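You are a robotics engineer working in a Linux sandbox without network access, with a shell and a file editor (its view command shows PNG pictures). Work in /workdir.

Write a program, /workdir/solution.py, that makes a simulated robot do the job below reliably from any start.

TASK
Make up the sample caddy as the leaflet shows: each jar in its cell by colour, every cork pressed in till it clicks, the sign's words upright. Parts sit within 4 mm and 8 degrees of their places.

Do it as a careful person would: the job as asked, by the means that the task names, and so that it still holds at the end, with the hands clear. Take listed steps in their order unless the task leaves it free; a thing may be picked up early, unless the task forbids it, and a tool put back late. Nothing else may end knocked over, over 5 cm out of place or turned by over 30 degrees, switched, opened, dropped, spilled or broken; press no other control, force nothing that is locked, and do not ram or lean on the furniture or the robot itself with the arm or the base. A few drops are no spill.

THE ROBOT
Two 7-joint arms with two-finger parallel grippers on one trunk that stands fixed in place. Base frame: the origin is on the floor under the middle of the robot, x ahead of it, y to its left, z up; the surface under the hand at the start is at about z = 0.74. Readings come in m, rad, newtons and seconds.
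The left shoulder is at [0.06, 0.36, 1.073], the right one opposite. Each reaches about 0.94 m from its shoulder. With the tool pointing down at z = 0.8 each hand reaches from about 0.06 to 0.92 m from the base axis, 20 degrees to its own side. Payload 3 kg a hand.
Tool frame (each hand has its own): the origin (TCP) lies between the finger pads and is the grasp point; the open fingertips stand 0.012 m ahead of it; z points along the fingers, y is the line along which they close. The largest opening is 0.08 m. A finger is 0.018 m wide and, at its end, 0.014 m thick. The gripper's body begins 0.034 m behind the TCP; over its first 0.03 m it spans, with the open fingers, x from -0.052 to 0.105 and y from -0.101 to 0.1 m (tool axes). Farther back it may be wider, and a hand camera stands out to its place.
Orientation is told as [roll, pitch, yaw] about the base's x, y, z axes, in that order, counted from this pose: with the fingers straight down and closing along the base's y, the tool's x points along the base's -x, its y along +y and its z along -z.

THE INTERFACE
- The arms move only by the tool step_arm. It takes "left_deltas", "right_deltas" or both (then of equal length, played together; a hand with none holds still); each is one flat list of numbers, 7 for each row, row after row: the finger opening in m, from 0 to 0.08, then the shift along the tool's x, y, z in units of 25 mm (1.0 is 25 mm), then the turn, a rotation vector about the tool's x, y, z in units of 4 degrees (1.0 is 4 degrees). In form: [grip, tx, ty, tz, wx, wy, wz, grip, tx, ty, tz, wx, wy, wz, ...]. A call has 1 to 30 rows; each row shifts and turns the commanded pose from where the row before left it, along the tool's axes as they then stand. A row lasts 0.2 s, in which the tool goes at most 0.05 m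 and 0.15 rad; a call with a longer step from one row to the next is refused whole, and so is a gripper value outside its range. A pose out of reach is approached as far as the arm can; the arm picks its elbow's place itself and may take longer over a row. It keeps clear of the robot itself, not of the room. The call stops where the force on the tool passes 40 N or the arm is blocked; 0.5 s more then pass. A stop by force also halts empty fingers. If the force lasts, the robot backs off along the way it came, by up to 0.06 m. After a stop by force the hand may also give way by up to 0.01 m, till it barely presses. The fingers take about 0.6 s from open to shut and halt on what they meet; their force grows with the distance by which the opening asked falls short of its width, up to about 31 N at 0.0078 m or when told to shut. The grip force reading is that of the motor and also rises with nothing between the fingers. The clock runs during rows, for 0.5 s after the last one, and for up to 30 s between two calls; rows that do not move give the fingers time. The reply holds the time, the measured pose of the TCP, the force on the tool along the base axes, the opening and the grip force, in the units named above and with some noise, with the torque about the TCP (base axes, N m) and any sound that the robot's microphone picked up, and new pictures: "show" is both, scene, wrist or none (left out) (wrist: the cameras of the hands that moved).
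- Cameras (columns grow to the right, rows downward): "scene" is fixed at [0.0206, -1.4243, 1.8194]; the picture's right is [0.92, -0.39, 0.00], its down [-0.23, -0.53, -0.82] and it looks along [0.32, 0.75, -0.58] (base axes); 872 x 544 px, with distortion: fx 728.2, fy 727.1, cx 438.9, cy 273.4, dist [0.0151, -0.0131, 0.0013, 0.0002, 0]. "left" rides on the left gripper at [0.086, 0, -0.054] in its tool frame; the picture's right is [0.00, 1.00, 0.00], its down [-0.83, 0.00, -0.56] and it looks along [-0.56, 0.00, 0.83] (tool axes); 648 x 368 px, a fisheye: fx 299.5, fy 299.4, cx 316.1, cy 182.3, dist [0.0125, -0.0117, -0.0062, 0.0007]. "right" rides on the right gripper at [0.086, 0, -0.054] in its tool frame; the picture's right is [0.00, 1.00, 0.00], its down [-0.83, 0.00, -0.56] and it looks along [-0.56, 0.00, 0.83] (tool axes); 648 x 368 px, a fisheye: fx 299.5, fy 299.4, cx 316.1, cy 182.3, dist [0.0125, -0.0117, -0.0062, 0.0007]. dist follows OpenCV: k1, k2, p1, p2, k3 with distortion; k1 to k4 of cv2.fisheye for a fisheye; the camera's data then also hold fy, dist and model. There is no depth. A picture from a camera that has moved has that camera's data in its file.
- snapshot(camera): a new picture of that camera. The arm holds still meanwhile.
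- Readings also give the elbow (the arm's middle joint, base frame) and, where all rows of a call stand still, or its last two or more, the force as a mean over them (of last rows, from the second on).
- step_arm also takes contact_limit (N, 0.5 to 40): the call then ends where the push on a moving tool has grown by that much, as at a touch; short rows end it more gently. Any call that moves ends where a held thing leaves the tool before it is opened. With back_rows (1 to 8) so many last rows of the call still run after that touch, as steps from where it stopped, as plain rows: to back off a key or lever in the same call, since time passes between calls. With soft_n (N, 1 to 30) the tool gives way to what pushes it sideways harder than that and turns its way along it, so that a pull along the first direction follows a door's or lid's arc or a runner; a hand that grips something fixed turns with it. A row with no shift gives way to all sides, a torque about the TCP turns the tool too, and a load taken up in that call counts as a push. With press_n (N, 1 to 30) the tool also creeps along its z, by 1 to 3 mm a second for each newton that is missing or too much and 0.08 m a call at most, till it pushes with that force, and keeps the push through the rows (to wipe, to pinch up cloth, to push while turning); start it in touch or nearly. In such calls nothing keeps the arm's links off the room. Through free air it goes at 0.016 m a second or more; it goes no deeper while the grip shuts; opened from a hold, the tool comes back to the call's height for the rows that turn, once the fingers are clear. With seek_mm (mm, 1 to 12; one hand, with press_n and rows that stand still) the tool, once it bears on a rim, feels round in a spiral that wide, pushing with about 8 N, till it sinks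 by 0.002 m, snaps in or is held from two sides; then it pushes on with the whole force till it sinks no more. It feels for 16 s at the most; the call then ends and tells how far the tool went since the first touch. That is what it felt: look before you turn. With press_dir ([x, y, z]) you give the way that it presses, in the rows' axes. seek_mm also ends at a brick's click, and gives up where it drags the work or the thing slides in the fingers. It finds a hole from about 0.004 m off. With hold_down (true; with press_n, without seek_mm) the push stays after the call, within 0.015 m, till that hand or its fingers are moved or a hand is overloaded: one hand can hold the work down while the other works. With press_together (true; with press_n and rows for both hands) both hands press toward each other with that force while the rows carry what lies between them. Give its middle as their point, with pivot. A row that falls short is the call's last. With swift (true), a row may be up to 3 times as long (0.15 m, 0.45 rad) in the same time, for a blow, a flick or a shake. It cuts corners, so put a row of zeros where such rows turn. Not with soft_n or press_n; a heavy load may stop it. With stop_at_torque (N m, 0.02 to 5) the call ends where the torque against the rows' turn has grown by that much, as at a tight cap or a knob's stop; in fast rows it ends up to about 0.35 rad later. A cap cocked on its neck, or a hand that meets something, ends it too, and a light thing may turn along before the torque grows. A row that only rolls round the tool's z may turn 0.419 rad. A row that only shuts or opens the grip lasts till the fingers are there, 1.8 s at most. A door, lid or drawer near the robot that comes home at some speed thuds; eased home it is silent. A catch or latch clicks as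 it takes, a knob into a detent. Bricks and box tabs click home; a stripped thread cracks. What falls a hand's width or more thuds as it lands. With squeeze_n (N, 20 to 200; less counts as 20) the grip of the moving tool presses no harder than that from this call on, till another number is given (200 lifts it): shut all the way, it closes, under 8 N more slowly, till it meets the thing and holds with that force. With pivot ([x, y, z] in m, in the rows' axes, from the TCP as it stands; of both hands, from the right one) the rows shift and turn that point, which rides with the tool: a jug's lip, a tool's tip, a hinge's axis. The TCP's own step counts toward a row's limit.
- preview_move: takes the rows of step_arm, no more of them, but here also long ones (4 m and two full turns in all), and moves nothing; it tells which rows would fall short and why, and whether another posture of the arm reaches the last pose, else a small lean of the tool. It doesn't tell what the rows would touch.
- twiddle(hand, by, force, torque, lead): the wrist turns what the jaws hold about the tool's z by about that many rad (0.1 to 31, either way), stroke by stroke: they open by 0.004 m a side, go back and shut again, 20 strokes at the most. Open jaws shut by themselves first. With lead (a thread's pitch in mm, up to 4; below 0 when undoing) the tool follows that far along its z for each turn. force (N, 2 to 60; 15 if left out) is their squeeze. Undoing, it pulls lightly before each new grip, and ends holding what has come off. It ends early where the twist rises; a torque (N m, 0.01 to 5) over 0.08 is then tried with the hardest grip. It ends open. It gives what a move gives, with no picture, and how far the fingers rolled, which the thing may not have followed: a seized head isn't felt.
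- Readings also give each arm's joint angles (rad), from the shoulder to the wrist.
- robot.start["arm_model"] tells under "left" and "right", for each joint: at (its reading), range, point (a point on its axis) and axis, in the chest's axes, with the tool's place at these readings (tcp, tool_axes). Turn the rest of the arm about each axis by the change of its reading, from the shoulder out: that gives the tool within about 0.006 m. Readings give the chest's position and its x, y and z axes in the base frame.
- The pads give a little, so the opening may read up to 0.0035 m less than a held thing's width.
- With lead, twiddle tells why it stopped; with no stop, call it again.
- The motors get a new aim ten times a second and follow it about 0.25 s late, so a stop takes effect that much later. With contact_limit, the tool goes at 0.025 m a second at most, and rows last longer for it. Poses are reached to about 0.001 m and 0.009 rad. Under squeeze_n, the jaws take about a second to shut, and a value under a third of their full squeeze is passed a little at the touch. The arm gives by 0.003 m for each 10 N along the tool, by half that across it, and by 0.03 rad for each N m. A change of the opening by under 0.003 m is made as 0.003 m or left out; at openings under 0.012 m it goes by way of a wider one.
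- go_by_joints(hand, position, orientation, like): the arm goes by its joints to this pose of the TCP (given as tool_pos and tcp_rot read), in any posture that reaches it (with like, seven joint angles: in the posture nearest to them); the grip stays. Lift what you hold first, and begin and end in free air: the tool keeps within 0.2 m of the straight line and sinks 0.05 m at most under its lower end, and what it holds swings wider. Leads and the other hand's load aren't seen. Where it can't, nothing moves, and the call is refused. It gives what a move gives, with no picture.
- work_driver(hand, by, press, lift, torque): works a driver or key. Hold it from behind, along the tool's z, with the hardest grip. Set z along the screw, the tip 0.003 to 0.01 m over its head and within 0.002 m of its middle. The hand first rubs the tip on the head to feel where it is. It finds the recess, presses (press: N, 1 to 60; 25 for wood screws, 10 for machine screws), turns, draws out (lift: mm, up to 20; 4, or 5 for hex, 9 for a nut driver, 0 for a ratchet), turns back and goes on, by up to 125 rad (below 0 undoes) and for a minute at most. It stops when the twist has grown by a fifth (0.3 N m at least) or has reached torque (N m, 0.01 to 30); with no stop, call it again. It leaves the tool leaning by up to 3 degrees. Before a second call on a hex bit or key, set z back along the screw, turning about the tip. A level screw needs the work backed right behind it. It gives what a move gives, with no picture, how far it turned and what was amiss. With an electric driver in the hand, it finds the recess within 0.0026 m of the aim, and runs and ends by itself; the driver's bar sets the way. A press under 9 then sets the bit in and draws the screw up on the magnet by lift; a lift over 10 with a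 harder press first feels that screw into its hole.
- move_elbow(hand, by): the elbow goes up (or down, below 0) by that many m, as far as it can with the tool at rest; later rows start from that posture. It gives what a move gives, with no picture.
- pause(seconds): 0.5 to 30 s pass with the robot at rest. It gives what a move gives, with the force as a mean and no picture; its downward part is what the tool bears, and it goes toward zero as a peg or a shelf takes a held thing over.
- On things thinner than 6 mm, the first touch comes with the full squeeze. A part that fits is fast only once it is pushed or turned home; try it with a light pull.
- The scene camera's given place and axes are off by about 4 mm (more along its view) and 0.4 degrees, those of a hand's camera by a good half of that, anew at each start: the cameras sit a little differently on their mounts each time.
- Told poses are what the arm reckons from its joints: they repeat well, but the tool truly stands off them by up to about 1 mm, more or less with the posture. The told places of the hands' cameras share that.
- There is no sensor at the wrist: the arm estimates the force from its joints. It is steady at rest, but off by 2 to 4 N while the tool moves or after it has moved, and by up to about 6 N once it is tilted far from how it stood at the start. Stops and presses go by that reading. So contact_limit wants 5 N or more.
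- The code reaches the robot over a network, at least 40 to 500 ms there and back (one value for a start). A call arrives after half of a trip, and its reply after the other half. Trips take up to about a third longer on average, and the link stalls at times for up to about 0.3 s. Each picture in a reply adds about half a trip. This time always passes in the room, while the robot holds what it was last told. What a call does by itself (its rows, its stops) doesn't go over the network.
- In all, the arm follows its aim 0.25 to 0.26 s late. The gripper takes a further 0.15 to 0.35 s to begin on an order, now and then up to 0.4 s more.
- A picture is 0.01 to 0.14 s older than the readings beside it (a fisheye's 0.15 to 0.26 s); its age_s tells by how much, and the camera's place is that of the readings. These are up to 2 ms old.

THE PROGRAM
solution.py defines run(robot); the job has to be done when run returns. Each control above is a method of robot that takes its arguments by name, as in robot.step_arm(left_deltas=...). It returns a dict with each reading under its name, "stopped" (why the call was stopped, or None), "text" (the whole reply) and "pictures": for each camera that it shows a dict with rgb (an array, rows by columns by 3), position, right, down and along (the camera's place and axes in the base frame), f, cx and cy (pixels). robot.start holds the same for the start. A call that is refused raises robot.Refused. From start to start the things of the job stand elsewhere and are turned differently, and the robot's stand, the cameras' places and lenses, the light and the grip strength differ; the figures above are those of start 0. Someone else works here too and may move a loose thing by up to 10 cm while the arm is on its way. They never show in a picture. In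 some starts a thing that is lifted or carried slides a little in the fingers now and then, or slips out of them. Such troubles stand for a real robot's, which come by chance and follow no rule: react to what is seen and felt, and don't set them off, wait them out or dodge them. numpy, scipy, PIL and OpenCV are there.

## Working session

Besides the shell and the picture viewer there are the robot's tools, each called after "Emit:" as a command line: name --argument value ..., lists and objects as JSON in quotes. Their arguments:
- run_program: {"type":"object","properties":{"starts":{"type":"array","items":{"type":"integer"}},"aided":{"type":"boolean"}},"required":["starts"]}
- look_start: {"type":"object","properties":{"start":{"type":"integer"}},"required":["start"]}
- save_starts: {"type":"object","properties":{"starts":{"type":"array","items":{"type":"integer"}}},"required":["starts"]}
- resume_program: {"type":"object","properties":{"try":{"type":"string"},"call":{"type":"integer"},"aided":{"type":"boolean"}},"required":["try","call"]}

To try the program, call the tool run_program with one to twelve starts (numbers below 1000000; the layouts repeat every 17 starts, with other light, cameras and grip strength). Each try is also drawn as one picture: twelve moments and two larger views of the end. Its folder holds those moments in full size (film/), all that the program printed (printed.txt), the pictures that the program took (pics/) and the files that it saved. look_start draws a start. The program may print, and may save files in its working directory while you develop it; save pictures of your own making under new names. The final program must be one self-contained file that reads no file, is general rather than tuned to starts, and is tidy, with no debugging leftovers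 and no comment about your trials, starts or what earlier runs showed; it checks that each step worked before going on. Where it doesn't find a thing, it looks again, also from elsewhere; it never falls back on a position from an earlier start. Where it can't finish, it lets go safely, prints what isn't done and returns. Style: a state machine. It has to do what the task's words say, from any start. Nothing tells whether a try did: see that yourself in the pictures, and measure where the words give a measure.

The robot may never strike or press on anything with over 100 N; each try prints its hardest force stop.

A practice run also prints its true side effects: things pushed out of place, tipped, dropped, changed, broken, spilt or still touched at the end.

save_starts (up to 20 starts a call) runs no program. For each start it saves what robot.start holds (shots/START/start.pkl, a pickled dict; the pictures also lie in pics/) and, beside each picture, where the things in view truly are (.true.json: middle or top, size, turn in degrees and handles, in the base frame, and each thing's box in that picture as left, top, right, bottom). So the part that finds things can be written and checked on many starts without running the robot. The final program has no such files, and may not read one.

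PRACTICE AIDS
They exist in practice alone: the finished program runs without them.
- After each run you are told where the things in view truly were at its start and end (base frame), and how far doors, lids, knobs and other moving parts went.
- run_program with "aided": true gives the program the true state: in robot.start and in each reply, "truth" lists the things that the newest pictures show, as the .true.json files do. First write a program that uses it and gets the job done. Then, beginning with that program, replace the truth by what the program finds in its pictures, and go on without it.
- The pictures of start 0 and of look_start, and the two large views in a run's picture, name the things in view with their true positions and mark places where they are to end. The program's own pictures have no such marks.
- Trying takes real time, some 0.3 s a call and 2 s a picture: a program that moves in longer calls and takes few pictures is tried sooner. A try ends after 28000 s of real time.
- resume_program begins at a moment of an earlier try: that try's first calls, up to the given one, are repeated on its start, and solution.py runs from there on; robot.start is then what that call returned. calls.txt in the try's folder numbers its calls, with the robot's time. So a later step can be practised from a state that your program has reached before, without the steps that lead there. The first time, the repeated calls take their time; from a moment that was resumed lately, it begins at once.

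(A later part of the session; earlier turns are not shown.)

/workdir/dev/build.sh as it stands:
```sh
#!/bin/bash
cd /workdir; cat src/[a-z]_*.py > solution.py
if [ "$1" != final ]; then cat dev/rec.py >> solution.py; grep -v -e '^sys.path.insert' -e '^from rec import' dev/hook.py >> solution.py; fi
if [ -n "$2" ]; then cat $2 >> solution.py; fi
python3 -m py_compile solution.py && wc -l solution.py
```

```bash
cd /workdir; cat src/k_job.py
```

```text
# ------------------------------------------------------------------ the job

class State(enum.Enum):
    """Each state is run by the method of Job that bears its name."""
    SURVEY = enum.auto()
    BRING_CADDY = enum.auto()
    CALIBRATE = enum.auto()
    FETCH_RACK = enum.auto()
    LIFT_SIGN = enum.auto()
    CHOOSE = enum.auto()
    UNRACK = enum.auto()
    FIND = enum.auto()
    PICK_CORK = enum.auto()
    MAKE_WAY = enum.auto()
    TAKE = enum.auto()
    STAND_UP = enum.auto()
    INSERT = enum.auto()
    PRESS = enum.auto()
    CHECK = enum.auto()
    FIND_FALLEN = enum.auto()
    RETRIEVE = enum.auto()
    LAY_OUT = enum.auto()
    TIP_UP = enum.auto()
    DRAG = enum.auto()
    RETURN_RACK = enum.auto()
    RECOVER = enum.auto()
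    GIVE_UP = enum.auto()
    FINISH = enum.auto()
    END = enum.auto()


class Job(Retriever):
    WORK_SPOT = (0.40, 0.02)
    RACK_WITHIN = 0.845
    PATIENCE = 10
    TIME_LIMIT = 3000

    def __init__(self, robot):
        super().__init__(robot)
        self.part, self.arm = None, self.right
        self.rack_trail, self.surveys = [], 0
        self.resume, self.troubles, self.given_up = None, collections.Counter(), set()

    def run(self):
        state = State.SURVEY
        while state is not State.END:
            try:
                state = getattr(self, state.name.lower())()
            except Trouble as trouble:
                state = self.after(trouble, state)

    def after(self, trouble, state):
        """The state that follows a trouble."""
        if state in (State.SURVEY, State.BRING_CADDY, State.CALIBRATE):
            self.resume = State.SURVEY
        elif state in (State.FETCH_RACK, State.LIFT_SIGN, State.RETURN_RACK):
            self.resume = state
        elif state is not State.RECOVER:
            self.resume = State.CHOOSE
        self.troubles[self.resume, self.part] += 1
        if self.troubles[self.resume, self.part] <= self.PATIENCE:
            return State.RECOVER
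        print(f"Giving up: {trouble}.")
        return State.GIVE_UP if self.resume is State.CHOOSE and state is not State.GIVE_UP else State.FINISH

    def holder(self, thing):
        return next((arm for arm in self.rig.arms if arm.load is thing), None)

    def idle_arm(self, point):
        """Of the hands that are empty, the one whose shoulder is nearest to a point."""
        return min(self.rig.arms, key=lambda arm: (arm.load is not None, np.linalg.norm(arm.shoulder - point)))

    def look_for(self, spot):
        """Two looks at a spot, by an empty hand."""
        arm = self.idle_arm(spot)
        self.make_room(arm)
        arm.opening = 0.08
        return self.look_about(arm, spot)

    def usual_arms(self, thing):
        """Jars stand on the left and all else on the right."""
        return (self.left, self.right) if thing.shape is JAR else (self.right, self.left)

    # ---- making ready

    def survey(self):
        scene = self.scene
        scene.overview = views = self.look_over(self.surveys)
        self.surveys += 1
        scene.area = find_table(views)
        if scene.area is None:
            raise Trouble("the table is not seen")
        (rack_score, rack), (board_score, board) = find_boards(views, scene.area)
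        caddy_score, caddy = find_caddy(views, scene.area)
        if rack_score < 0.45 or caddy_score < 0.55:
            raise Trouble("the caddy or the rack is not seen")
        scene.set_rack(rack)
        scene.set_caddy(caddy)
        self.rack_trail = [origin(rack)]
        scene.room = [(room_shape(scene.area), np.eye(4))]
        scene.see_leaflet(views)
        scene.boards = [board] if board_score > 0.4 else []
        for jar in scene.jars.values():
            scene.see_jar(jar, views)
        return State.BRING_CADDY

    def work_place(self):
        """A free place for the caddy near the middle, not close under a shoulder and well away from jars that lie."""
        scene = self.scene
        for room in ((0.08, 0.125), (0.072, 0.108)):
            spots = free_spots(scene.overview, (0.30, 0.56, -0.36, 0.36), room, self.WORK_SPOT)
            if len(spots):
                cost = np.linalg.norm(spots[:, :2] - self.WORK_SPOT, axis=1)
                for arm in self.rig.arms:
                    cost += 3 * np.maximum(0, 0.39 - np.linalg.norm((spots - arm.shoulder)[:, :2], axis=1))
                for jar in scene.jars.values():
                    if jar.sure and angle(jar.pose[:3, 2], Z) > 40:
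                        cost += 2 * np.maximum(0, 0.14 - CADDY.distance(apply(turn(Z, 90), jar.centre - spots)))
                return frame(spots[cost.argmin()]) @ turn(Z, -90)
        raise Trouble("there is no room for the caddy")

    def bring_caddy(self):
        """Sets the caddy down where both hands reach it, with the sign's slot at the back."""
        scene, caddy = self.scene, self.scene.caddy
        if (abs(wrapped(heading(caddy.pose[:3, 0]) + 90)) < 10 and origin(caddy.pose)[0] < 0.47
                and abs(origin(caddy.pose)[1]) < 0.15):
            return State.CALIBRATE
        goal = self.work_place()
        options = []
        for arm, wall, flip, tilt in itertools.product(self.rig.arms, (-0.060, 0.0525), (0, 180), (0, 15, -15)):
            grip = face_grip((0.008, wall, CADDY_TOP - 0.008), flip, tilt)
            if arm.reaches(goal @ grip) and self.can_grasp(arm, caddy.pose @ grip, 0.05, caddy):
                options.append((-abs(tilt) - 100 * max(0.68, arm.stretch(caddy.pose @ grip))
                                - 0.01 * abs(arm.wrist_turn(goal @ grip)), (arm, grip)))
        if not options:
            raise Trouble("the caddy offers no grip")
        arm, grip = best(options)[1]
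        self.make_room(arm)
        arm.opening = 0.05
        scene.see_caddy(self.fly(arm, backed(caddy.pose @ grip, 0.09), look=True))
        self.close_on(arm, caddy, caddy.pose @ grip, (0.006, 0.028))
        start, end = arm.aim, goal @ inverse(arm.hold)
        across = moved(start, origin(goal) - origin(caddy.pose))
        for height in (0.042, 0.08):
            route = [moved(pose, height * Z) for pose in (start, across, end)]
            if min(gap((CADDY, pose @ arm.hold), scene.bodies(caddy)) for pose in arm.way(route, 0.02)) > 0.008:
                break
        arm.creep(route[0], 30)
        arm.go(*route[1:], moved(end, 0.012 * Z), step=0.025)
        arm.creep(moved(end, -0.001 * Z), 14)
        arm.release(0.05)
        arm.go(backed(arm.aim))
        scene.set_caddy(goal)
        return State.CALIBRATE

    def calibrate(self):
        """Each camera learns how it sits on its hand, from three looks at the caddy."""
        scene, caddy = self.scene, self.scene.caddy
        for arm in sorted(self.rig.arms, key=lambda each: np.linalg.norm(origin(each.aim) - caddy.centre)):
            self.make_room(arm)
            arm.opening = 0.08
            views = []
            for yaw in (150, 75, -10):
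                views += self.fly(arm, looking_at(apply(caddy.pose, (0, 0, CADDY_TOP)), -yaw * arm.outward, 0.17), True)
            rough = settle(CADDY, caddy.pose, views, 0.012, (-3, 0, 3))[1]
            mount, pose = fit_mount(CADDY, rough, views)
            if min(match(CADDY, pose, [view])[0] for view in views) < 0.72:
                raise Trouble("the looks at the caddy disagree")
            arm.mount = mount
            scene.set_caddy(pose)
        return State.FETCH_RACK

    def fetch_rack(self):
        """Draws the rack near if the sign stands out of reach."""
        spot = origin(self.scene.rack.pose)
        if spot[0] > self.RACK_WITHIN:
            self.slide_rack([np.r_[self.RACK_WITHIN - 0.01, spot[1:]]])
        return State.LIFT_SIGN

    def lift_sign(self):
        """The sign stands in the way of a hand that takes the dividers, so it is picked up early."""
        sign = self.scene.sign
        if sign.in_rack is not None:
            self.make_room(self.right)
            self.take_from_rack(sign, usual_grip(SIGN, self.right.outward), PLATE_WIDTHS)
            self.draw_out(self.right, 0.035)
        return State.CHOOSE

    # ---- a part's way into the caddy

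    def choose(self):
        """The next part in the leaflet's order has its turn; a sign that has fallen is first picked up, if it can be."""
        scene = self.scene
        waiting = [part for part in scene.parts if part.stage is not Stage.DONE and part not in self.given_up]
        if not waiting:
            self.part = None
            return State.RETURN_RACK
        fallen = scene.sign in waiting and not any(arm.load for arm in self.rig.arms)
        self.part = part = scene.sign if fallen and self.troubles[State.CHOOSE, scene.sign] < 3 else waiting[0]
        if self.rig.reply["time_s"] > self.TIME_LIMIT:
            return State.GIVE_UP
        if self.holder(part):
            self.arm = self.holder(part)
            return State.INSERT
        if part.stage is not Stage.LOOSE:
            return State.PRESS
        if part.in_rack is not None:
            return State.UNRACK
        if part.shape not in (JAR, CORK):
            return State.RETRIEVE if part.sure else State.FIND_FALLEN
        if part.sure:
            return State.TAKE
        return State.PICK_CORK if part.shape is CORK and part.pose is None and scene.loose_corks else State.FIND

    def unrack(self):
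        part, self.arm = self.part, self.right
        part.insertions = 0
        self.free(self.arm)
        spoon = part.shape is SPOON
        self.take_from_rack(part, usual_grip(part.shape, self.arm.outward), (0.002, 0.013) if spoon else PLATE_WIDTHS)
        self.draw_out(self.arm, 0.035 if spoon else 0.02)
        return State.INSERT

    def find(self):
        """Looks for a jar or a cork: first about the place where it was, then over the table, each time from elsewhere."""
        scene, part = self.scene, self.part
        if part.pose is not None:
            spot, part.pose = np.r_[part.centre[:2], TABLE + 0.02], None
            views = self.look_for(spot)
        else:
            arm = self.usual_arms(part)[part.searches % 3 == 2]
            self.free(arm)
            part.searches += 1
            views = self.look_over_side(arm, part.searches - 1)
        if part.shape is JAR:
            scene.see_jar(part, views)
        else:
            scene.see_corks(views)
        if not part.sure and not (part.shape is CORK and scene.loose_corks):
            raise Trouble(f"the {part.name} is not found")
        return State.CHOOSE

    def pick_cork(self):
        """Any cork fits any jar, so the likeliest one that is plain to grip comes next."""
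        corks = self.scene.loose_corks
        cork = next((cork for arm, cork in itertools.product(self.usual_arms(self.part), corks)
                     if self.round_grip(arm, cork)), corks[0])
        corks.remove(cork)
        self.part.seen_at(cork.pose)
        return State.TAKE

    def make_way(self):
        """Gets at a jar or a cork that is far off or hemmed in, if need be by sliding the rack aside."""
        scene, part = self.scene, self.part
        self.arm = arm = min(self.rig.arms, key=lambda each: np.linalg.norm(each.shoulder - part.centre))
        self.free(arm)
        views = self.look_about(arm, part.centre, 0.2)
        scene.see_leaflet(views)
        scene.see_round(part, views)
        part.hard_grips += 1
        in_the_way = not self.round_grip(arm, part) and (
            scene.on_rack(part) or part.hard_grips > 1 or not self.cramped_grip(arm, part))
        if in_the_way and (trail := self.way_for_rack(arm, part)):
            start = origin(scene.rack.pose)
            riders = [thing for thing in (part, *scene.loose_corks) if scene.on_rack(thing)]
            self.rack_trail += [start, trail[0]]
            self.slide_rack(trail)
            for thing in riders:
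                thing.pose = moved(thing.pose, origin(scene.rack.pose) - start)
            self.free(arm)
        self.take_round(arm, part)
        return State.STAND_UP

    def take(self):
        part = self.part
        part.insertions = 0
        arm = next((each for each in self.usual_arms(part) if self.round_grip(each, part)), None)
        if arm is None:
            return State.MAKE_WAY
        self.arm = arm
        self.free(arm)
        self.take_round(arm, part)
        return State.STAND_UP if angle(part.pose[:3, 2], Z) > 12 else State.INSERT

    def stand_up(self):
        """A jar or a cork that is held aslant is set down, to be taken anew from above."""
        self.set_down(self.arm)
        self.part.set_downs += 1
        if self.part.set_downs > 3:
            raise Trouble(f"the {self.part.name} does not stand up")
        return State.CHOOSE

    def insert(self):
        scene, arm, part = self.scene, self.arm, self.part
        self.make_room(arm)
        if part.shape is CORK:
            part.seat = inverse(scene.caddy.pose) @ scene.jars[part.colour].pose @ ON_JAR
        seat = self.seat_of(arm, part)
        if seat is None or (part.shape in (JAR, CORK) and part.insertions > 1):
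            return State.STAND_UP
        if part.shape in DIVIDERS and part.insertions:
            self.square_up(arm, part)
        home = self.hover(arm, part, seat)
        part.insertions, part.presses, self.rig.clicked = part.insertions + 1, 0, False
        if part is scene.sign:
            self.start_in_slot(arm, part, home)
        else:
            self.line_up(arm, moved(home, part.entry * Z))
        self.sink(arm, part, home)
        arm.release(arm.width + 0.01)
        part.stage = Stage.PUT_IN
        arm.go(backed(arm.aim, 0.05) if part is scene.spoon else moved(arm.aim, 0.05 * Z))
        return State.PRESS

    def press(self):
        """Dividers and corks are pressed home; the other parts sink by their weight."""
        part = self.part
        if part.stage is Stage.PUT_IN and part.shape in (*DIVIDERS, CORK):
            part.presses += 1
            height = self.tamp(self.arm, part, 30 if part.shape is CORK else 10 * part.presses)
            part.pose = moved(self.scene.caddy.pose @ part.seat, height * Z)
            if height < -0.004:
                part.stage = Stage.LOOSE
                raise part.missed("is not in its place")
            if height > 0.0025 or (part.shape is CORK and not self.rig.clicked and part.presses < 3):
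                part.stage = Stage.PUT_IN if part.presses < 3 else Stage.LOOSE
                raise Trouble(f"the {part.name} is not home")
        part.stage = Stage.PRESSED
        return State.CHECK

    def check(self):
        """Looks whether the part sits in its place."""
        scene, arm, part = self.scene, self.arm, self.part
        arm.opening = 0.08
        part.pose = scene.caddy.pose @ part.seat
        for yaws in ((-40, -20, 0), (20, 40, 0), (-90, -110, -70)):
            views = self.look_at(arm, part.centre, [yaw * arm.outward for yaw in yaws], 0.17)
            scene.see_caddy(views)
            score, pose = settle(part.shape, part.pose, views, 0.004, others=scene.near(part))
            if score > 0.45:
                part.pose, part.stage = pose, Stage.DONE
                return State.CHOOSE
        part.stage = Stage.LOOSE
        raise part.missed("is not in its place")

    # ---- a plate or the spoon that has fallen

    def find_fallen(self):
        """Looks about the place where the part was lost, then all round that; corks nearby have to be known too."""
        scene, part = self.scene, self.part
        aside = (0.13 if part.searches % 3 else 0.007 * part.searches) * turn(Z, 137 * part.searches)[:3, 0]
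        spot = np.r_[part.centre[:2], TABLE + 0.02] + aside
        part.searches += 1
        views = self.look_for(spot)
        scene.see_fallen(part, views, spot, 0.1)
        part.searches = 0
        if any(cork.stage is Stage.LOOSE for cork in scene.corks):
            scene.see_corks(views)
        return State.RETRIEVE

    def retrieve(self):
        """Measures the part from close by, and takes it if it lies well for that."""
        scene, part = self.scene, self.part
        self.arm = arm = self.idle_arm(part.centre) if part is scene.sign else self.right
        self.free(arm)
        arm.opening = 0.08
        views = self.look_about(arm, part.centre, 0.2)
        scene.see_surroundings(part, views)
        scene.see_fallen(part, views, part.centre, 0.033)
        if self.take_fallen(arm, part):
            part.insertions = int(part.shape in DIVIDERS)
            self.draw_out(arm, 0.035)
            return State.CHOOSE
        part.shifts += 1
        if part.shifts % 5 == 0:
            raise Trouble(f"the {part.name} offers no grip")
        return State.TIP_UP if part is scene.sign else State.LAY_OUT

    def lay_out(self):
        """Lays a divider on the caddy with its top edge jutting out, or the spoon where a hand has room."""
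        arm, part = self.arm, self.part
        if part.shape is SPOON:
            beds = (frame(spot) @ turn(Z, yaw) for spot in self.spare_spots(arm, part, 0.055) for yaw in range(-90, 270, 30))
            beds = (each for each in beds if self.can_touch(arm, part, each @ SPOON_SLANT, 0.03))
        elif abs(angle(part.pose[:3, 2], Z) - 90) > LEVEL:
            return State.DRAG
        else:
            beds = self.ledges(arm, part)
        if self.carry(arm, part, beds):
            return State.RETRIEVE
        if part.shape is SPOON:
            raise part.missed("offers no grip")
        return State.DRAG

    def tip_up(self):
        """Stands the sign up against the caddy, if it lies with its foot at a wall."""
        sign = self.part
        for wall in self.walls():
            foot = inverse(wall) @ sign.pose
            along, out, up = origin(foot)
            if abs(along) < 0.032 and -0.01 < out < 0.025 and up < 0.01 and angle(foot[:3, 2], Y) < 12:
                wall = wall @ shift(along, 0, 0)
                if found := self.lifting_arc(wall):
                    break
        else:
            return State.DRAG
        arm, arc = found
        self.make_room(arm)
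        arm.opening = 0.06
        self.touch(arm, moved(arc[0], wall[:3, 1] * (out - 0.012)))
        lift = (origin(arm.aim) - origin(arc[0])) * Z
        for stretch in (arc[1:2], arc[2:6], arc[6:]):
            arm.go(*[moved(pose, lift) for pose in stretch], step=0.004)
        arm.go(moved(arm.aim, 0.015 * wall[:3, 1]), moved(arm.aim, 0.015 * wall[:3, 1] + 0.05 * Z), step=0.01)
        sign.pose = wall @ shift(0, 0.002, 0) @ turn(X, 5)
        return State.RETRIEVE

    def drag(self):
        """Drags a plate down from what it leans on, a divider to where it can be pinched, the sign to a wall."""
        arm, part = self.arm, self.part
        feet = [wall @ shift(along, 0, 0) for wall in self.walls() for along in (0, 0.02, -0.02) if part.shape is SIGN]
        goals = [foot @ shift(0, SIGN.height / 2 + 0.004, 0) @ turn(Z, 180) for foot in feet if self.lifting_arc(foot)]

        def ending(there):
            if part.shape in DIVIDERS:
                return [] if self.pinches(arm, part, there) else None
            near = (goal for goal in goals if angle(goal[:3, 0], there[:3, 0]) < 12
                    and np.linalg.norm((origin(goal) - origin(there))[:2]) < 0.025)
            return next(([levelled(goal, origin(there)[2])] for goal in near), None)

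        route = self.sliding_route(arm, part, self.fixtures(part), ending)
        if route is None and (part.shape in DIVIDERS or part.centre[2] > BOARD + 0.005):
            route = self.sliding_route(arm, part, self.fixtures(part, *self.scene.loose_corks), ending)
        if route is None or slope(part.pose) > 55:
            raise Trouble(f"the {part.name} cannot be moved")
        self.slide(arm, part, route if on_table(part) else route[:7])
        return State.RETRIEVE

    # ---- troubles, and the end

    def recover(self):
        """Gets the hands clear, and looks anew for the caddy or the rack if they have moved."""
        scene = self.scene
        for arm in self.rig.arms:
            if arm.load in (scene.caddy, scene.rack):
                arm.creep(moved(arm.aim, Z * (TABLE - lowest([arm.load.body]) - 0.002)), 14)
                arm.release(0.032)
            if origin(arm.aim)[2] < 0.93:
                arm.creep(moved(arm.aim, 0.05 * Z), 25)
        if self.resume is not State.SURVEY:
            for thing, height, update in ((scene.caddy, TABLE, scene.set_caddy), (scene.rack, BOARD, scene.set_rack)):
                if not thing.sure:
                    score, pose = scan(thing.shape, levelled(thing.pose, height), self.look_for(thing.centre))
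                    if score < 0.35:
                        raise Trouble(f"the {thing.name} is not found")
                    update(pose)
        return self.resume

    def give_up(self):
        """Leaves a part out, with all that depends on it, and goes on with the rest."""
        self.given_up |= {part for part in self.scene.parts if part is self.part or self.part.shape in DIVIDERS
                          or (part.shape is CORK and part.colour == self.part.colour)}
        if self.holder(self.part):
            self.set_down(self.holder(self.part))
        return State.CHOOSE

    def return_rack(self):
        if np.linalg.norm(self.rack_trail[0] - origin(self.scene.rack.pose)) > 0.02:
            self.slide_rack(self.rack_trail[::-1])
        return State.FINISH

    def finish(self):
        missing = [part.name for part in self.scene.parts if part.stage is not Stage.DONE]
        if missing:
            print("Not done:", ", ".join(missing))
        for arm in self.rig.arms:
            with contextlib.suppress(Trouble):
                if arm.load:
                    self.set_down(arm)
                self.park(arm)
        return State.END


def run(robot):
    Job(robot).run()
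```

```bash
cd /workdir; for s in 176 177 179 184; do echo "=== $s"; python3 dev/key.py 032_start$s | cut -c1-220 | tail -24; done; cat dev/p.sh; cat dev/x9.py
```

```text
=== 176
 28:FORCED DROP sign 12 !sign has slipped out of the fingers 30:find_fallen
  32 495 -34 773 l60 t-180 e4/61
  34 496 -33 770 l61 t180 e2/61 34:tip_up 34:drag
  41 505 -54 773 l73 t180 e7/63 41:tip_up 41:drag
  48 507 -54 772 l73 t179 e6/64 48:tip_up 48:drag
  55 507 -53 768 l64 t180 e3/64 55:tip_up 55:drag
  62 524 -52 742 l90 t-180 e1/90 !sign offers no grip
  65 523 -52 742 l90 t-180 e1/90 65:tip_up 65:drag !sign cannot be moved
  68 524 -52 742 l90 t-180 e1/90 68:tip_up 68:drag !sign cannot be moved 69:unrack(long) 75:insert(long) 82:press 87:check(long)
  90 523 -52 742 l90 t-180 e1/90 90:tip_up 90:drag !sign cannot be moved
=== 177
 35:FORCED DROP sign 6 !sign has slipped out of the fingers 37:find_fallen
  39 626 -165 761 l86 t169 e2/86
  41 626 -165 761 l86 t169 e2/86 41:tip_up 41:drag
  48 627 -86 758 l84 t170 e2/84 48:tip_up 48:drag
  55 648 -85 756 l78 t169 e2/78 55:tip_up 55:drag
  62 649 -65 755 l78 t169 e3/78 62:tip_up 62:drag
  69 650 -84 755 l78 t169 e2/78 !sign offers no grip
  72 650 -84 755 l78 t169 e2/78 72:tip_up 72:drag
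  79 651 -65 754 l78 t169 e2/78 79:tip_up 79:drag
  86 652 -66 744 l91 t168 e3/90 86:tip_up 86:drag !sign cannot be moved
  89 652 -66 744 l91 t168 e3/90 89:tip_up 89:drag !sign cannot be moved 90:unrack(long) 96:insert(long) 103:press 108:check(long)
  111 652 -66 744 l91 t168 e3/90 !sign offers no grip
=== 179
 35:FORCED DROP sign 14 !sign has slipped out of the fingers 37:find_fallen
  40 389 6 786 l90 t-179 e1/90
  42 390 5 786 l90 t-179 e1/90 42:tip_up 42:drag
  49 488 7 777 l66 t-180 e5/57 !sign did not come between the fingers 57:find_fallen
  67 509 6 768 l65 t174 e2/65
  69 509 6 768 l65 t174 e2/65 69:tip_up 69:drag
  76 522 8 766 l71 t178 e3/67 76:tip_up 76:drag
  83 528 7 742 l90 t179 e1/90 83:tip_up 83:drag
  92 555 51 742 l90 t52 e1/90 !sign offers no grip
  95 555 51 742 l90 t52 e1/90 95:tip_up 95:drag !sign cannot be moved 96:unrack(long) 103:insert(long) 110:press 115:check(long)
  119 555 50 742 l90 t52 e1/90 119:tip_up 119:drag !sign cannot be moved
=== 184
 27:FORCED DROP sign 8 !sign has slipped out of the fingers 29:find_fallen
  31 553 -50 759 l91 t-178 e2/90
  33 553 -50 759 l91 t-178 e2/90 33:tip_up 33:drag
  40 475 -125 747 l94 t-178 e1/94 40:tip_up 40:drag
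  47 471 -124 743 l95 t-179 e2/90 47:tip_up 47:drag !sign cannot be moved
  50 472 -125 743 l95 t-179 e2/90 50:tip_up 50:drag !sign cannot be moved
  53 471 -125 743 l95 t-180 e2/90 !sign offers no grip 54:unrack(long) 60:insert(long) 67:press 72:check(long)
  75 471 -125 743 l95 t-180 e2/90 75:tip_up 75:drag !sign cannot be moved
awk -v a=$2 -v b=$3 '{s=$0; sub(/^\[ */,"",s); n=s+0; if(n>=a&&n<=b) print}' /workdir/runs/$1/log.txt | grep -v "settle\|cork 0\|round 0\|fallen [01]\|top_grip None\|take_fallen" | sed 's/err \[[^]]*\] \[[^]]*\]//; s/j3 [-0-9.]*//; s/^\[ *\([0-9]*\) [^]]*\]/\1/; s/contact_limit/cl/' | cut -c1-${4:-150}
# ---- dev: one forced drop in the real state machine, short
def run(robot):
    _LOG[0]=open('log.txt','w'); g=_rng(robot)
    j=Job(Rec(robot,None)); _J[0]=j; s=j.scene
    j.given_up|=set(s.corks)|set(s.jars.values())|{s.spoon}
    if g.random()<.58: _DROPS['sign']=int(g.integers(4,15)); j.given_up|=set(s.dividers[1:]); last=s.sign
    else: k=int(g.integers(2)); last=s.dividers[k]; _DROPS[last.name]=int(g.integers(3,14)); j.given_up|=set(s.dividers[k+1:])
    ch=Job.choose
    def choose(j):
        if last.stage is Stage.DONE or j.rig.robot.n>_CAP or j.troubles[State.CHOOSE,last]>3: return State.END
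        return ch(j)
    Job.choose=choose
    log('PLAN',_DROPS); print(_DROPS)
    try: j.run()
    except Exception:
        log(traceback.format_exc()); print('EXC',traceback.format_exc().splitlines()[-1][:200])
    log('END'); print(last.name,last.stage.name,'held',bool(j.holder(last)))
_CAP=135
```

```bash
cd /workdir; bash dev/build.sh final; python3 - <<'E'
import ast,re,collections
src=open('solution.py').read(); t=ast.parse(src)
words=collections.Counter(re.findall(r'[A-Za-z_][A-Za-z_0-9]*',src))
defs=[]
for n in ast.walk(t):
    if isinstance(n,(ast.FunctionDef,ast.ClassDef)): defs.append((n.name,n.lineno))
for n in t.body:
    if isinstance(n,ast.Assign):
        for x in ast.walk(n):
            if isinstance(x,ast.Name) and isinstance(x.ctx,ast.Store): defs.append((x.id,n.lineno))
    if isinstance(n,ast.Import):
        for a in n.names: defs.append((a.asname or a.name,n.lineno))
    if isinstance(n,ast.ImportFrom):
        for a in n.names: defs.append((a.asname or a.name,n.lineno))
print('once:',[(d,l) for d,l in defs if words[d]<2])
# unused locals / args
for f in ast.walk(t):
    if isinstance(f,ast.FunctionDef):
        st={x.id for x in ast.walk(f) if isinstance(x,ast.Name) and isinstance(x.ctx,ast.Store)}|{a.arg for a in f.args.args}
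        ld={x.id for x in ast.walk(f) if isinstance(x,ast.Name) and isinstance(x.ctx,ast.Load)}
        u=st-ld-{'_','self'}
        if u: print('unused in',f.name,f.lineno,u)
# attributes stored never loaded
sa={x.attr for x in ast.walk(t) if isinstance(x,ast.Attribute) and isinstance(x.ctx,ast.Store)}
la={x.attr for x in ast.walk(t) if isinstance(x,ast.Attribute) and isinstance(x.ctx,ast.Load)}
print('attr',sa-la)
# undefined names
import builtins
glob={d for d,_ in defs}|set(dir(builtins))
for f in t.body:
    st={x.id for x in ast.walk(f) if isinstance(x,ast.Name) and isinstance(x.ctx,ast.Store)}|{a.arg for x in ast.walk(f) if isinstance(x,ast.arguments) for a in x.args+x.kwonlyargs+([x.vararg] if x.vararg else [])+([x.kwarg] if x.kwarg else [])}|{x.name for x in ast.walk(f) if isinstance(x,ast.ExceptHandler)}
    for x in ast.walk(f):
        if isinstance(x,ast.Name) and isinstance(x.ctx,ast.Load) and x.id not in st|glob: print('undef',x.id,x.lineno)
L=[len(l) for l in src.splitlines()]
print(collections.Counter(min(l//5*5,140) for l in L if l>115))
E
cat src/a_geom.py
```

```text
2668 solution.py
once: [('bring_caddy', 2305), ('calibrate', 2339), ('fetch_rack', 2356), ('lift_sign', 2363), ('choose', 2374), ('unrack', 2398), ('pick_cork', 2426), ('make_way', 2435), ('stand_up', 2468), ('insert', 2476), ('check', 2514), ('retrieve', 2544), ('lay_out', 2562), ('tip_up', 2578), ('recover', 2624), ('give_up', 2642), ('return_rack', 2650), ('finish', 2655)]
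unused in outline 219 {'eye'}
attr set()
Counter({115: 31, 120: 19, 125: 9})
"""Makes up the sample caddy as the leaflet shows it.

The job is a state machine (class Job): survey the table, bring the caddy within reach
of both arms, then put in the dividers, the jars, the corks, the spoon and the sign.
Things are found by laying their known edges over the pictures of the hand cameras.
Poses are 4 x 4 matrices in the base frame; lengths are in m, angles in degrees unless
they belong to a rotation vector or a joint.
"""
import collections
import contextlib
import copy
import enum
import functools
import itertools
import math

import cv2
import numpy as np
from scipy.optimize import minimize
from scipy.spatial.transform import Rotation

cv2.setNumThreads(1)


# ------------------------------------------------------------------ poses

X, Y, Z = np.eye(3)


def unit(vectors):
    vectors = np.asarray(vectors, float)
    return vectors / (np.linalg.norm(vectors, axis=-1, keepdims=True) + 1e-12)


def rotation(vector):
    return cv2.Rodrigues(np.asarray(vector, float))[0]


def rotation_vector(matrix):
    return Rotation.from_matrix(matrix).as_rotvec()


def frame(position=(0, 0, 0), axes=np.eye(3)):
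    pose = np.eye(4)
    pose[:3, :3], pose[:3, 3] = axes, position
    return pose


def shift(x, y, z):
    return frame((x, y, z))


def turn(axis, degrees):
    return frame(axes=rotation(np.asarray(axis) * math.radians(degrees)))


def inverse(pose):
    return frame(-pose[:3, :3].T @ pose[:3, 3], pose[:3, :3].T)


def apply(pose, points):
    return np.asarray(points, float) @ pose[:3, :3].T + pose[:3, 3]


def origin(pose):
    return pose[:3, 3]


def moved(pose, offset):
    return frame(origin(pose) + offset, pose[:3, :3])


def placed(pose, position):
    return frame(position, pose[:3, :3])


def levelled(pose, height):
    """The pose set flat at a height."""
    return shift(*origin(pose)[:2], height) @ turn(Z, heading(pose[:3, 0]))


def swing_between(a, b):
    """The least turn that takes one direction to another."""
    return turn(unit(np.cross(a, b)), angle(a, b))


def heading(vector):
    return math.degrees(math.atan2(vector[1], vector[0]))


def angle(a, b):
    return math.degrees(math.acos(np.clip(unit(a) @ unit(b), -1, 1)))


def wrapped(degrees):
    return (degrees + 180) % 360 - 180


def grid(reach, step):
    """Offsets that fill a box of the given half sizes."""
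    lines = [np.arange(-round(r / step), round(r / step) + 1) * step for r in reach]
    return np.stack(np.meshgrid(*lines, indexing="ij"), -1).reshape(-1, 3)


def tool_pose(position, yaw=0.0, lean=0.0, toward=0.0):
    """The fingers point down, turned by yaw, their tips then swung toward a heading."""
    swing = turn(Z, toward) @ turn(Y, -lean) @ turn(Z, -toward)
    return placed(swing @ turn(Z, yaw) @ turn(Y, 180), position)
```

```bash
cd /workdir; cat src/i_worker.py
```

```text
# ------------------------------------------------------------------ skills

class Worker:
    """The moves, looks and grips that the job is made of."""

    def __init__(self, robot):
        self.rig, self.scene = Rig(robot), Scene()
        self.left, self.right = self.rig.arms
        self.rack_grips = 0

    # ---- moving about

    def fixtures(self, *leaving_out):
        """All that a hand could run into, but for the other hand."""
        return self.scene.room + [(JAR_BOARD, pose) for pose in self.scene.boards] + self.scene.bodies(*leaving_out)

    def obstacles(self, arm):
        return self.fixtures(arm.load) + [self.rig.other(arm).hand]

    def arch(self, arm, target, floors):
        """A route up, across and down, no higher than the things in between ask for."""
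        obstacles = self.obstacles(arm)
        for floor in floors:
            tops = [moved(pose, Z * max(0, floor - lowest(arm.bodies(pose)))) for pose in (arm.aim, target)]
            room = [min(gap(body, obstacles) for body in arm.bodies(pose)) for pose in tops[:1] + arm.way(tops, 0.02)]
            if min(room) >= min(0.02, room[0] - 0.002, room[-1] - 0.002):
                break
        return tops + [target]

    def route(self, arm, target):
        """A free route to a pose; the elbow is first swung round if that eases the way."""
        obstacles = self.obstacles(arm)
        route = self.arch(arm, target, (0.80, 0.845, 0.89, 0.925))
        strain = arm.strain(route, obstacles)
        if strain > 0.2:
            high = self.arch(arm, target, (0.89, 0.925))
            eased, swivel = min((arm.strain(high, obstacles, each) + 0.05 * abs(each), each) for each in SWIVELS)
            if eased < strain - 0.15:
                arm.go(high[0])
                arm.swivel_to(swivel)
                route, strain = high[1:], eased
        if strain > 1:
            raise Trouble(f"the {arm.side} arm has no free way")
        return route

    def fly(self, arm, target, look=False):
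        return arm.go(*self.route(arm, target), look=look)

    def park(self, arm):
        spot = tool_pose((0.47, 0.41 * arm.outward - 0.04, 1.02), -60 * arm.outward)
        if np.linalg.norm(origin(arm.aim) - origin(spot)) > 0.03:
            self.fly(arm, spot)

    def make_room(self, arm):
        self.park(self.rig.other(arm))

    # ---- looking

    def viewpoint(self, arm, point, yaws, distance, steeps=(27, 40, 52, 10, -10)):
        """A free pose within reach from which the arm's camera has the point well in view, or None."""
        obstacles, blockers = self.obstacles(arm), [self.rig.other(arm).hand]
        around = point + grid((0.04, 0.04, 0), 0.02)
        for farther, steep, yaw, aside in itertools.product((0, 0.04, 0.08, 0.13, 0.2), steeps, yaws, (0, 25, -25)):
            pose = looking_at(point, yaw, distance + farther, steep)
            eye = frame(origin(pose @ arm.camera_in_tool))
            pose = eye @ turn(Z, aside) @ inverse(eye) @ pose
            if (arm.reaches(pose) and arm.stretch(pose) < 0.70 and origin(pose)[2] < 1.09
                    and arm.imagined_view(pose, blockers).shows(around).mean() > 0.75
                    and min(gap(body, obstacles) for body in arm.bodies(pose)) > 0.03 and arm.fits(pose, obstacles)):
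                return pose
        return None

    def look_at(self, arm, point, yaws=(0, 30, -30), distance=0.2):
        """A look at a point, toward one of the given headings or else toward any."""
        for headings in (yaws, range(0, 360, 30)):
            pose = self.viewpoint(arm, point, headings, distance)
            if pose is not None:
                return self.fly(arm, pose, look=True)
        raise Trouble(f"the {arm.side} hand finds no place to look from")

    def look_about(self, arm, point, distance=0.27):
        """Two looks at a point from different sides."""
        toward = heading(point - arm.shoulder)
        return [view for side in (-1, 1)
                for view in self.look_at(arm, point, [toward + side * off for off in (40, 25, 10, 70)], distance)]

    def look_over(self, manner):
        """Both cameras sweep the table, in one of several manners."""
        near, far, height, yaw, lean = SWEEPS[manner % len(SWEEPS)]
        views = []
        for x, y in ((near, 0.12), (far, 0.12), (far, 0.40), (near, 0.40)):
            targets = {self.left: tool_pose((x, y, height), yaw, lean, 180 + yaw),
                       self.right: tool_pose((x, y - 0.54, height), yaw, lean, 180 + yaw)}
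            views += self.rig.travel({arm: self.route(arm, pose) for arm, pose in targets.items()}, look=True)
        return views

    def look_over_side(self, arm, manner):
        """One camera sweeps its own side and the middle, from lower down."""
        near, far, height, yaw, lean = SWEEPS[manner % len(SWEEPS)]
        arm.opening = 0.08
        return [view for x, y in ((near, 0.02), (far, 0.02), (far + 0.04, 0.36), (near, 0.36))
                for view in self.fly(arm, tool_pose((x, y * arm.outward, height - 0.04), yaw, lean, 180 + yaw), True)]

    def watch(self, arm, part):
        """A look from the idle hand, if it is free to, at a part over the caddy; tied to the caddy's place."""
        watcher, caddy = self.rig.other(arm), self.scene.caddy
        normal = heading(part.pose[:3, 1])
        yaws = [yaw for yaw in (normal + off for off in (-45, 45, 135, -135, -30, 30, -60, 60))
                if math.sin(math.radians(yaw)) * watcher.outward < 0]
        yaws.sort(key=lambda yaw: math.cos(math.radians(yaw)) < 0)
        pose = None if watcher.load else self.viewpoint(watcher, apply(part.pose, (0, 0, 0.01)), yaws, 0.22, (52, 40))
        if pose is None:
            return []
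        view, = self.fly(watcher, pose, look=True)
        others = self.scene.near(caddy)
        seen = settle(CADDY, caddy.pose, [view], 0.005, others=others)[1]
        seen = fit(CADDY, seen, [view], np.array([0.001] * 3 + [0.1] * 3), others=others)
        view.camera = caddy.pose @ inverse(seen) @ view.camera
        return [view]

    # ---- taking

    def can_grasp(self, arm, grasp, opening, thing, least=0.002):
        obstacles = self.fixtures(thing, arm.load)
        return (arm.reaches(grasp, backed(grasp), moved(grasp, 0.04 * Z))
                and all(gap(arm.bodies(backed(grasp, back), opening)[0], obstacles) > least for back in (0, 0.02, 0.05))
                and arm.fits(grasp, obstacles))

    def close_on(self, arm, thing, grasp, widths):
        """Goes from nearby onto the grasp and shuts the fingers."""
        opening = arm.opening
        arm.go(backed(grasp, 0.03))
        there = arm.creep(grasp)
        if there:
            arm.jaws(0.0)
        if not there or not widths[0] < arm.width < widths[1]:
            arm.jaws(opening)
            arm.go(backed(arm.aim))
            raise thing.missed("did not come between the fingers")
        hold = inverse(arm.pose) @ thing.pose
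        arm.take(thing, centred_hold(thing.shape, hold) if isinstance(thing, Part) else hold)

    def take_from_rack(self, thing, grip, widths):
        arm, scene = self.right, self.scene
        arm.opening = 0.032
        scene.see_rack(self.look_at(arm, origin(thing.pose @ grip)))
        scene.see_rack(self.fly(arm, backed(thing.pose @ grip), look=True))
        self.close_on(arm, thing, thing.pose @ grip, widths)

    def draw_out(self, arm, height):
        arm.load.in_rack = None
        if not arm.creep(moved(arm.aim, height * Z), 15):
            raise Trouble(f"the {arm.load.name} does not come free")

    def slide_rack(self, spots):
        """Slides the rack from spot to spot, by its front divider if that is in it, or else by a rail."""
        arm, scene, rack = self.right, self.scene, self.scene.rack
        self.free(arm)
        if scene.dividers[1].in_rack is not None:
            self.take_from_rack(scene.dividers[1], face_grip((0, 0, 0.033), 180), PLATE_WIDTHS)
        else:
            holds = [face_grip((x, y, 0.0135), 180) for x in (0, 0.05, -0.05) for y in (-0.135, -0.09)]
            holds = [grip for grip in holds if self.can_grasp(arm, rack.pose @ grip, 0.032, rack)] or holds
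            self.rack_grips += 1
            self.take_from_rack(rack, holds[(self.rack_grips - 1) % len(holds)], (0.012, 0.022))
            self.rack_grips -= 1
        arm.take(rack, inverse(arm.pose) @ rack.pose)
        slid = all(arm.creep(moved(arm.aim, (spot - origin(rack.pose)) * (1, 1, 0)), 20) for spot in spots)
        scene.set_rack(levelled(rack.pose, BOARD))
        arm.release(0.032)
        scene.see_rack(arm.go(backed(arm.aim), look=True))
        if not slid or np.linalg.norm(origin(rack.pose) - spots[-1]) > 0.015:
            raise Trouble("the rack does not slide")

    def way_for_rack(self, arm, thing):
        """Spots along which the rack can slide, so that a hand gets at a thing that lies on it or by it; or None."""
        scene, start = self.scene, self.scene.rack.pose
        aboard = scene.on_rack(thing)
        others = [(JAR_BOARD, pose) for pose in scene.boards]
        others += [each.body for each in (scene.caddy, scene.leaflet, *scene.jars.values(), *scene.loose_corks, thing)
                   if each.sure and not scene.on_rack(each)]
        least = [min(0.003, gap(scene.rack.body, [other]) - 0.001) for other in others]
        shifts = [(x, y) for x in (0, -0.04, -0.05, -0.07, -0.10, -0.14) for y in np.arange(-4, 5) * 0.04]
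        shifts.sort(key=lambda each: math.hypot(each[0] + 0.08 * aboard, each[1]))
        try:
            scene.set_rack(moved(start, -Z))
            grip, opening = (None, None) if aboard else self.any_grip(arm, thing)
            for x, y in (each for each in shifts if (each[0] if aboard else any(each) and grip is not None)):
                trail = [origin(start) + y * Y, origin(start) + (x, y, 0)]
                swept = [placed(start, spot) for leg in zip([origin(start)] + trail, trail) for spot in np.linspace(*leg, 6)]
                scene.set_rack(swept[-1])
                if (apply(swept[-1], RACK.skin)[:, 1].min() > scene.area[2] - 0.03
                        and all(gap((RACK, pose), [other]) > room for pose in swept for other, room in zip(others, least))
                        and (aboard or self.can_grasp(arm, thing.pose @ grip, opening, thing, 0.005))):
                    return trail
        finally:
            scene.set_rack(start)
        return None

    def any_grip(self, arm, thing):
        return self.round_grip(arm, thing) or self.cramped_grip(arm, thing) or (None, None)

    def round_grip(self, arm, thing, must_stand=False):
        """The plainest (grip, opening) that takes a jar or a cork, or None; at best one that can stand it up."""
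        shape, pose = thing.body
        grips = [grip for grip in round_grips(shape, pose) if arm.stretch(pose @ grip) < 0.705 and arm.reaches(pose @ grip)]
        if angle(pose[:3, 2], Z) < 40:
            usual = -45 * arm.outward
            grips.sort(key=lambda grip: angle(grip[:3, 2], -Z) + 0.04 * abs(wrapped(heading(-(pose @ grip)[:3, 0]) - usual)))
        standing = [grip for grip in grips if can_stand(shape, grip)]
        for group, least in itertools.product([standing] + [grips] * (not must_stand), (0.005, 0.002)):
            for grip in group:
                if self.can_grasp(arm, pose @ grip, width_in(shape, grip) + 0.016, thing, least):
                    return grip, width_in(shape, grip) + 0.016
        return None

    def cramped_grip(self, arm, thing):
        """A (grip, opening) for a thing that is far off or hemmed in: the likeliest grips of each kind are bent to fit."""
        (shape, pose), obstacles = thing.body, self.fixtures(thing)

        def cost(changes, plain):
            grip = bent_grip(plain, changes)
            room = gap(arm.bodies(pose @ grip, width_in(shape, grip) + 0.009)[0], obstacles)
            return (0.0005 * changes @ changes - min(room, 0.007) + 200 * max(0, arm.stretch(pose @ grip) - 0.708) ** 2
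                    + 0.0005 * max(0, abs(arm.wrist_turn(pose @ grip)) - 140))

        kinds = collections.defaultdict(list)
        for plain, tip, skew in itertools.product(round_grips(shape, pose), (0.7, -0.7), (0.7, -0.7)):
            changes = np.array([tip, 0, skew, 0, 1])
            if arm.stretch(pose @ bent_grip(plain, changes)) < 0.725:
                kinds[by_its_ends(plain), arm.wrist_turn(pose @ plain) > 0].append((changes, plain))
        trials = [trial for kind in kinds.values() for trial in sorted(kind, key=lambda trial: cost(*trial))[:3]]
        trials = [(minimize(cost, changes, (plain,), "Powell", bounds=[(-1, 1)] * 5,
                            options=dict(xtol=0.1, ftol=0.02, maxfev=160)).x, plain) for changes, plain in trials]
        for changes, plain in sorted(trials, key=lambda trial: cost(*trial)):
            grip = bent_grip(plain, changes)
            if self.can_grasp(arm, pose @ grip, width_in(shape, grip) + 0.009, thing):
                return grip, width_in(shape, grip) + 0.009
        return None

    def take_round(self, arm, thing):
        """Measures a jar or a cork from close by, if need be from two sides, and takes it."""
        views = []
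        for _ in range(4):
            grip, opening = self.any_grip(arm, thing)
            if grip is None:
                break
            before, arm.opening = thing.pose, 0.08
            views = views[-1:] + self.fly(arm, backed(thing.pose @ grip), look=True)
            if not self.scene.see_round(thing, views) and len(views) < 2:
                toward = heading(-arm.aim[:3, 0])
                views += self.look_at(arm, thing.centre, [toward + off for off in (60, -60, 40, -40, 20, -20, 0)], 0.17)
                self.scene.see_round(thing, views)
                continue
            thing.pose = spun_like(thing.pose, before)
            if (angle(thing.pose[:3, 2], before[:3, 2]) < 12
                    and self.can_grasp(arm, thing.pose @ grip, opening, thing, 0.0)):
                arm.opening = opening
                self.close_on(arm, thing, thing.pose @ grip, (0.017, opening - 0.006))
                return
        raise thing.missed("offers no grip")

    def pass_sign(self, taker):
        """Hands the sign over; it stays in whichever hand is idle until its turn comes."""
        giver, sign = self.rig.other(taker), self.scene.sign
        self.park(taker)
        self.fly(giver, shift(0.46, 0, 0.90) @ turn(Z, -90) @ inverse(giver.hold))
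        taker.opening = 0.03
        views = self.look_at(taker, sign.centre, [-yaw * taker.outward for yaw in (45, 30, 60)])
        poses = [giver.pose @ turn(Y, swing) @ giver.hold for swing in range(-20, 21, 2)]
        pose = search(SIGN, poses, views, grid((0.002, 0.012, 0.012), 0.002))[1]
        pose = fit(SIGN, pose, views, np.array([0.002, 0.003, 0.003, 2, 0.3, 0.3]))
        if match(SIGN, pose, views)[0] < 0.35:
            raise Trouble("the sign is not seen in the hand")
        giver.take(sign, inverse(giver.pose) @ pose)
        grasp = pose @ usual_grip(SIGN, taker.outward)
        taker.go(backed(grasp, 0.1))
        self.close_on(taker, sign, grasp, PLATE_WIDTHS)
        giver.release(0.03)
        giver.go(backed(giver.aim))

    def free(self, arm):
        """Makes an arm ready for work."""
        if arm.load is self.scene.sign:
            self.pass_sign(self.rig.other(arm))
        self.make_room(arm)

    # ---- putting

    def spare_spots(self, arm, thing, room):
        """A few spots of bare table for a thing, on the arm's side."""
        spots = free_spots(self.scene.overview, (0.32, 0.66, -0.55, 0.55), (room, room), (0.45, 0.27 * arm.outward))
        for shape, pose in self.scene.bodies(thing):
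            spots = spots[shape.distance(apply(inverse(pose), spots)) > room + 0.025]
        return spots[::25][:5]

    def set_down(self, arm):
        """Sets the load down on a free spot: upright or nearly so if the hand can get it there, or else lying."""
        thing = arm.load
        obstacles = self.obstacles(arm)
        for tilt, spot in itertools.product(STANDING_TILTS + (90, 105, 120), self.spare_spots(arm, thing, 0.035)):
            tool = setting_pose(thing.shape, arm.hold, tilt)
            for pose in sorted((frame(spot) @ turn(Z, yaw) @ tool for yaw in range(0, 360, 30)), key=arm.effort):
                if (arm.reaches(pose, backed(pose)) and gap(arm.bodies(pose, arm.width + 0.012)[0], obstacles) > 0.003
                        and arm.fits(pose, obstacles) and (tilt < 45 or self.can_right(arm, pose @ arm.hold))):
                    self.fly(arm, moved(pose, 0.015 * Z))
                    arm.creep(moved(pose, -0.001 * Z), 6)
                    arm.release(arm.width + 0.012)
                    arm.go(backed(arm.aim, 0.07))
                    thing.seen_at(frame(spot) if tilt < 45 else thing.pose)
                    return
        raise Trouble(f"there is no place to set the {thing.name} down")

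    def can_right(self, arm, pose):
        """Whether the load, if it is round and laid down like this, can then be taken so as to stand it up."""
        shape = arm.load.shape
        return (shape not in (JAR, CORK) or angle(pose[:3, 2], Z) > 100
                or self.round_grip(arm, Thing(arm.load.name, shape, pose), must_stand=True) is not None)

    def seat_of(self, arm, part):
        """The part's seat in the caddy, or None; a round part is turned so that the hand has the most room."""
        if part.shape is SPOON and abs(arm.hold[1, 0]) > 0.7:
            seats = [part.seat @ turn(Z, spin) for spin in (0, 180, 20, -20, 160, -160, 45, -45, 135, -135, 90, -90)]
            return next((seat for seat in seats if self.can_grasp(
                arm, self.scene.caddy.pose @ seat @ inverse(arm.hold), 0.02, part, 0.0)), None)
        if part.shape not in (JAR, CORK):
            return part.seat
        if angle(arm.hold[:3, 2], -Z) > 25:
            return None
        obstacles = self.fixtures(part, self.scene.jars[part.colour])
        options = []
        for spin in range(0, 360, 15):
            seat = part.seat @ turn(Z, spin)
            tool = self.scene.caddy.pose @ seat @ inverse(arm.hold)
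            if arm.reaches(tool, moved(tool, 0.06 * Z)):
                room = gap(arm.bodies(tool, arm.width + 0.008)[0], obstacles)
                if room > -0.001:
                    options.append((0.0003 * arm.effort(tool) - min(room, 0.003), spin, seat, tool))
        return next((seat for _, _, seat, tool in sorted(options) if arm.fits(tool, obstacles)), None)

    def square_up(self, arm, part):
        """Presses a divider on the caddy's rim, which rights it if it has swung in the fingers and shows how it is held."""
        x, y = CAVITY_MIDDLE
        spot = (x, CAVITY_Y[1] + 0.008) if part.shape is LONG_DIVIDER else (CAVITY_X[1] + 0.012, y)
        on_rim = self.scene.caddy.pose @ placed(part.seat, (*spot, CADDY_TOP)) @ inverse(arm.hold)
        self.scene.see_caddy(self.fly(arm, moved(on_rim, 0.03 * Z), look=True))
        arm.creep(moved(on_rim, -0.006 * Z), 8)
        arm.press(12, [arm.aim] * 8)
        arm.take(part, inverse(arm.pose) @ levelled(part.pose, TABLE + CADDY_TOP))

    def hover(self, arm, part, seat):
        """Holds the part over its seat, measures it and the caddy, and gives the tool's pose with the part home."""
        scene = self.scene
        views = self.fly(arm, scene.caddy.pose @ shift(0, 0, part.entry + 0.03) @ seat @ inverse(arm.hold), look=True)
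        scene.see_caddy(views)
        if part is scene.sign:
            views += self.watch(arm, part)
        arm.take(part, inverse(arm.pose) @ scene.see_load(arm, views))
        return scene.caddy.pose @ seat @ inverse(arm.hold)

    def line_up(self, arm, pose):
        """Comes down to just over a pose, in steps that each make up for the last one's miss."""
        for above in (0.015, 0.010, 0.006):
            arm.steer(moved(pose, above * Z))

    def start_in_slot(self, arm, part, home):
        """Starts a plate in its slot: one corner first, then along to the slot's end, then level."""
        end = np.sign(origin(inverse(arm.hold))[0]) * part.shape.length / 2
        on_rim = moved(home, part.entry * Z) @ arm.hold

        def tool(along, aside, depth, tilt):
            corner = shift(end + np.sign(end) * along, aside, -depth)
            return on_rim @ corner @ turn(Y, np.sign(end) * tilt) @ shift(-end, 0, 0) @ inverse(arm.hold)

        self.line_up(arm, tool(-0.004, 0, 0, 5))
        for aside in np.array([0, 6, -6, 12, -12, 3, -3, 9, -9, 18, -18, 15, -15]) / 1e4:
            arm.steer(tool(-0.004, aside, -0.002, 5))
            if arm.creep(moved(arm.aim, -0.008 * Z), 6, 0.0012):
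                break
            arm.go(moved(arm.aim, origin(tool(-0.004, aside, -0.005, 5)) - origin(arm.pose)))
        else:
            raise Trouble(f"the {part.name} does not find its slot")
        found = inverse(tool(-0.004, aside, 0.006, 5)) @ arm.aim
        for tilt in (5, 2.5, 0):
            arm.creep(tool(0.0012, aside, 0.006, tilt) @ found, 12, 0.002)

    def sink(self, arm, part, home):
        """Lowers the held part toward its seat, and feels for the way in if it stops short."""
        def height():
            return origin(arm.pose)[2] - origin(home)[2]

        deepest, enough = DEPTHS[part.shape]
        arm.creep(moved(arm.aim, Z * (deepest - height())), 6)
        if part.shape in DIVIDERS and height() > part.entry + 0.003:
            raise Trouble(f"the {part.name} has slid in the fingers")
        if height() > enough:
            arm.press(9, [arm.aim] * 2, seek_mm=2 if part.shape in DIVIDERS else 3)
        if height() > enough:
            raise Trouble(f"the {part.name} does not go in")

    def tamp(self, arm, part, force):
        """Presses on a part's top with shut fingers; gives the top's height over its due one."""
        def on_top():
            top = apply(self.scene.caddy.pose @ part.seat, (0, 0, part.shape.height))
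            return tool_pose(top + FINGERTIPS * Z, heading(-arm.aim[:3, 0]))

        self.scene.see_caddy(self.fly(arm, moved(on_top(), Z * 0.035), look=True))
        over = on_top()
        arm.jaws(0.0)
        arm.creep(moved(over, Z * -0.003), 6)
        arm.press(force, [arm.aim] * 8)
        if part.shape is CORK and not self.rig.clicked:
            arm.creep(moved(arm.aim, Z * -0.006), 10)
        height = origin(arm.pose)[2] - origin(over)[2]
        arm.go(moved(arm.aim, Z * 0.05))
        return height
```

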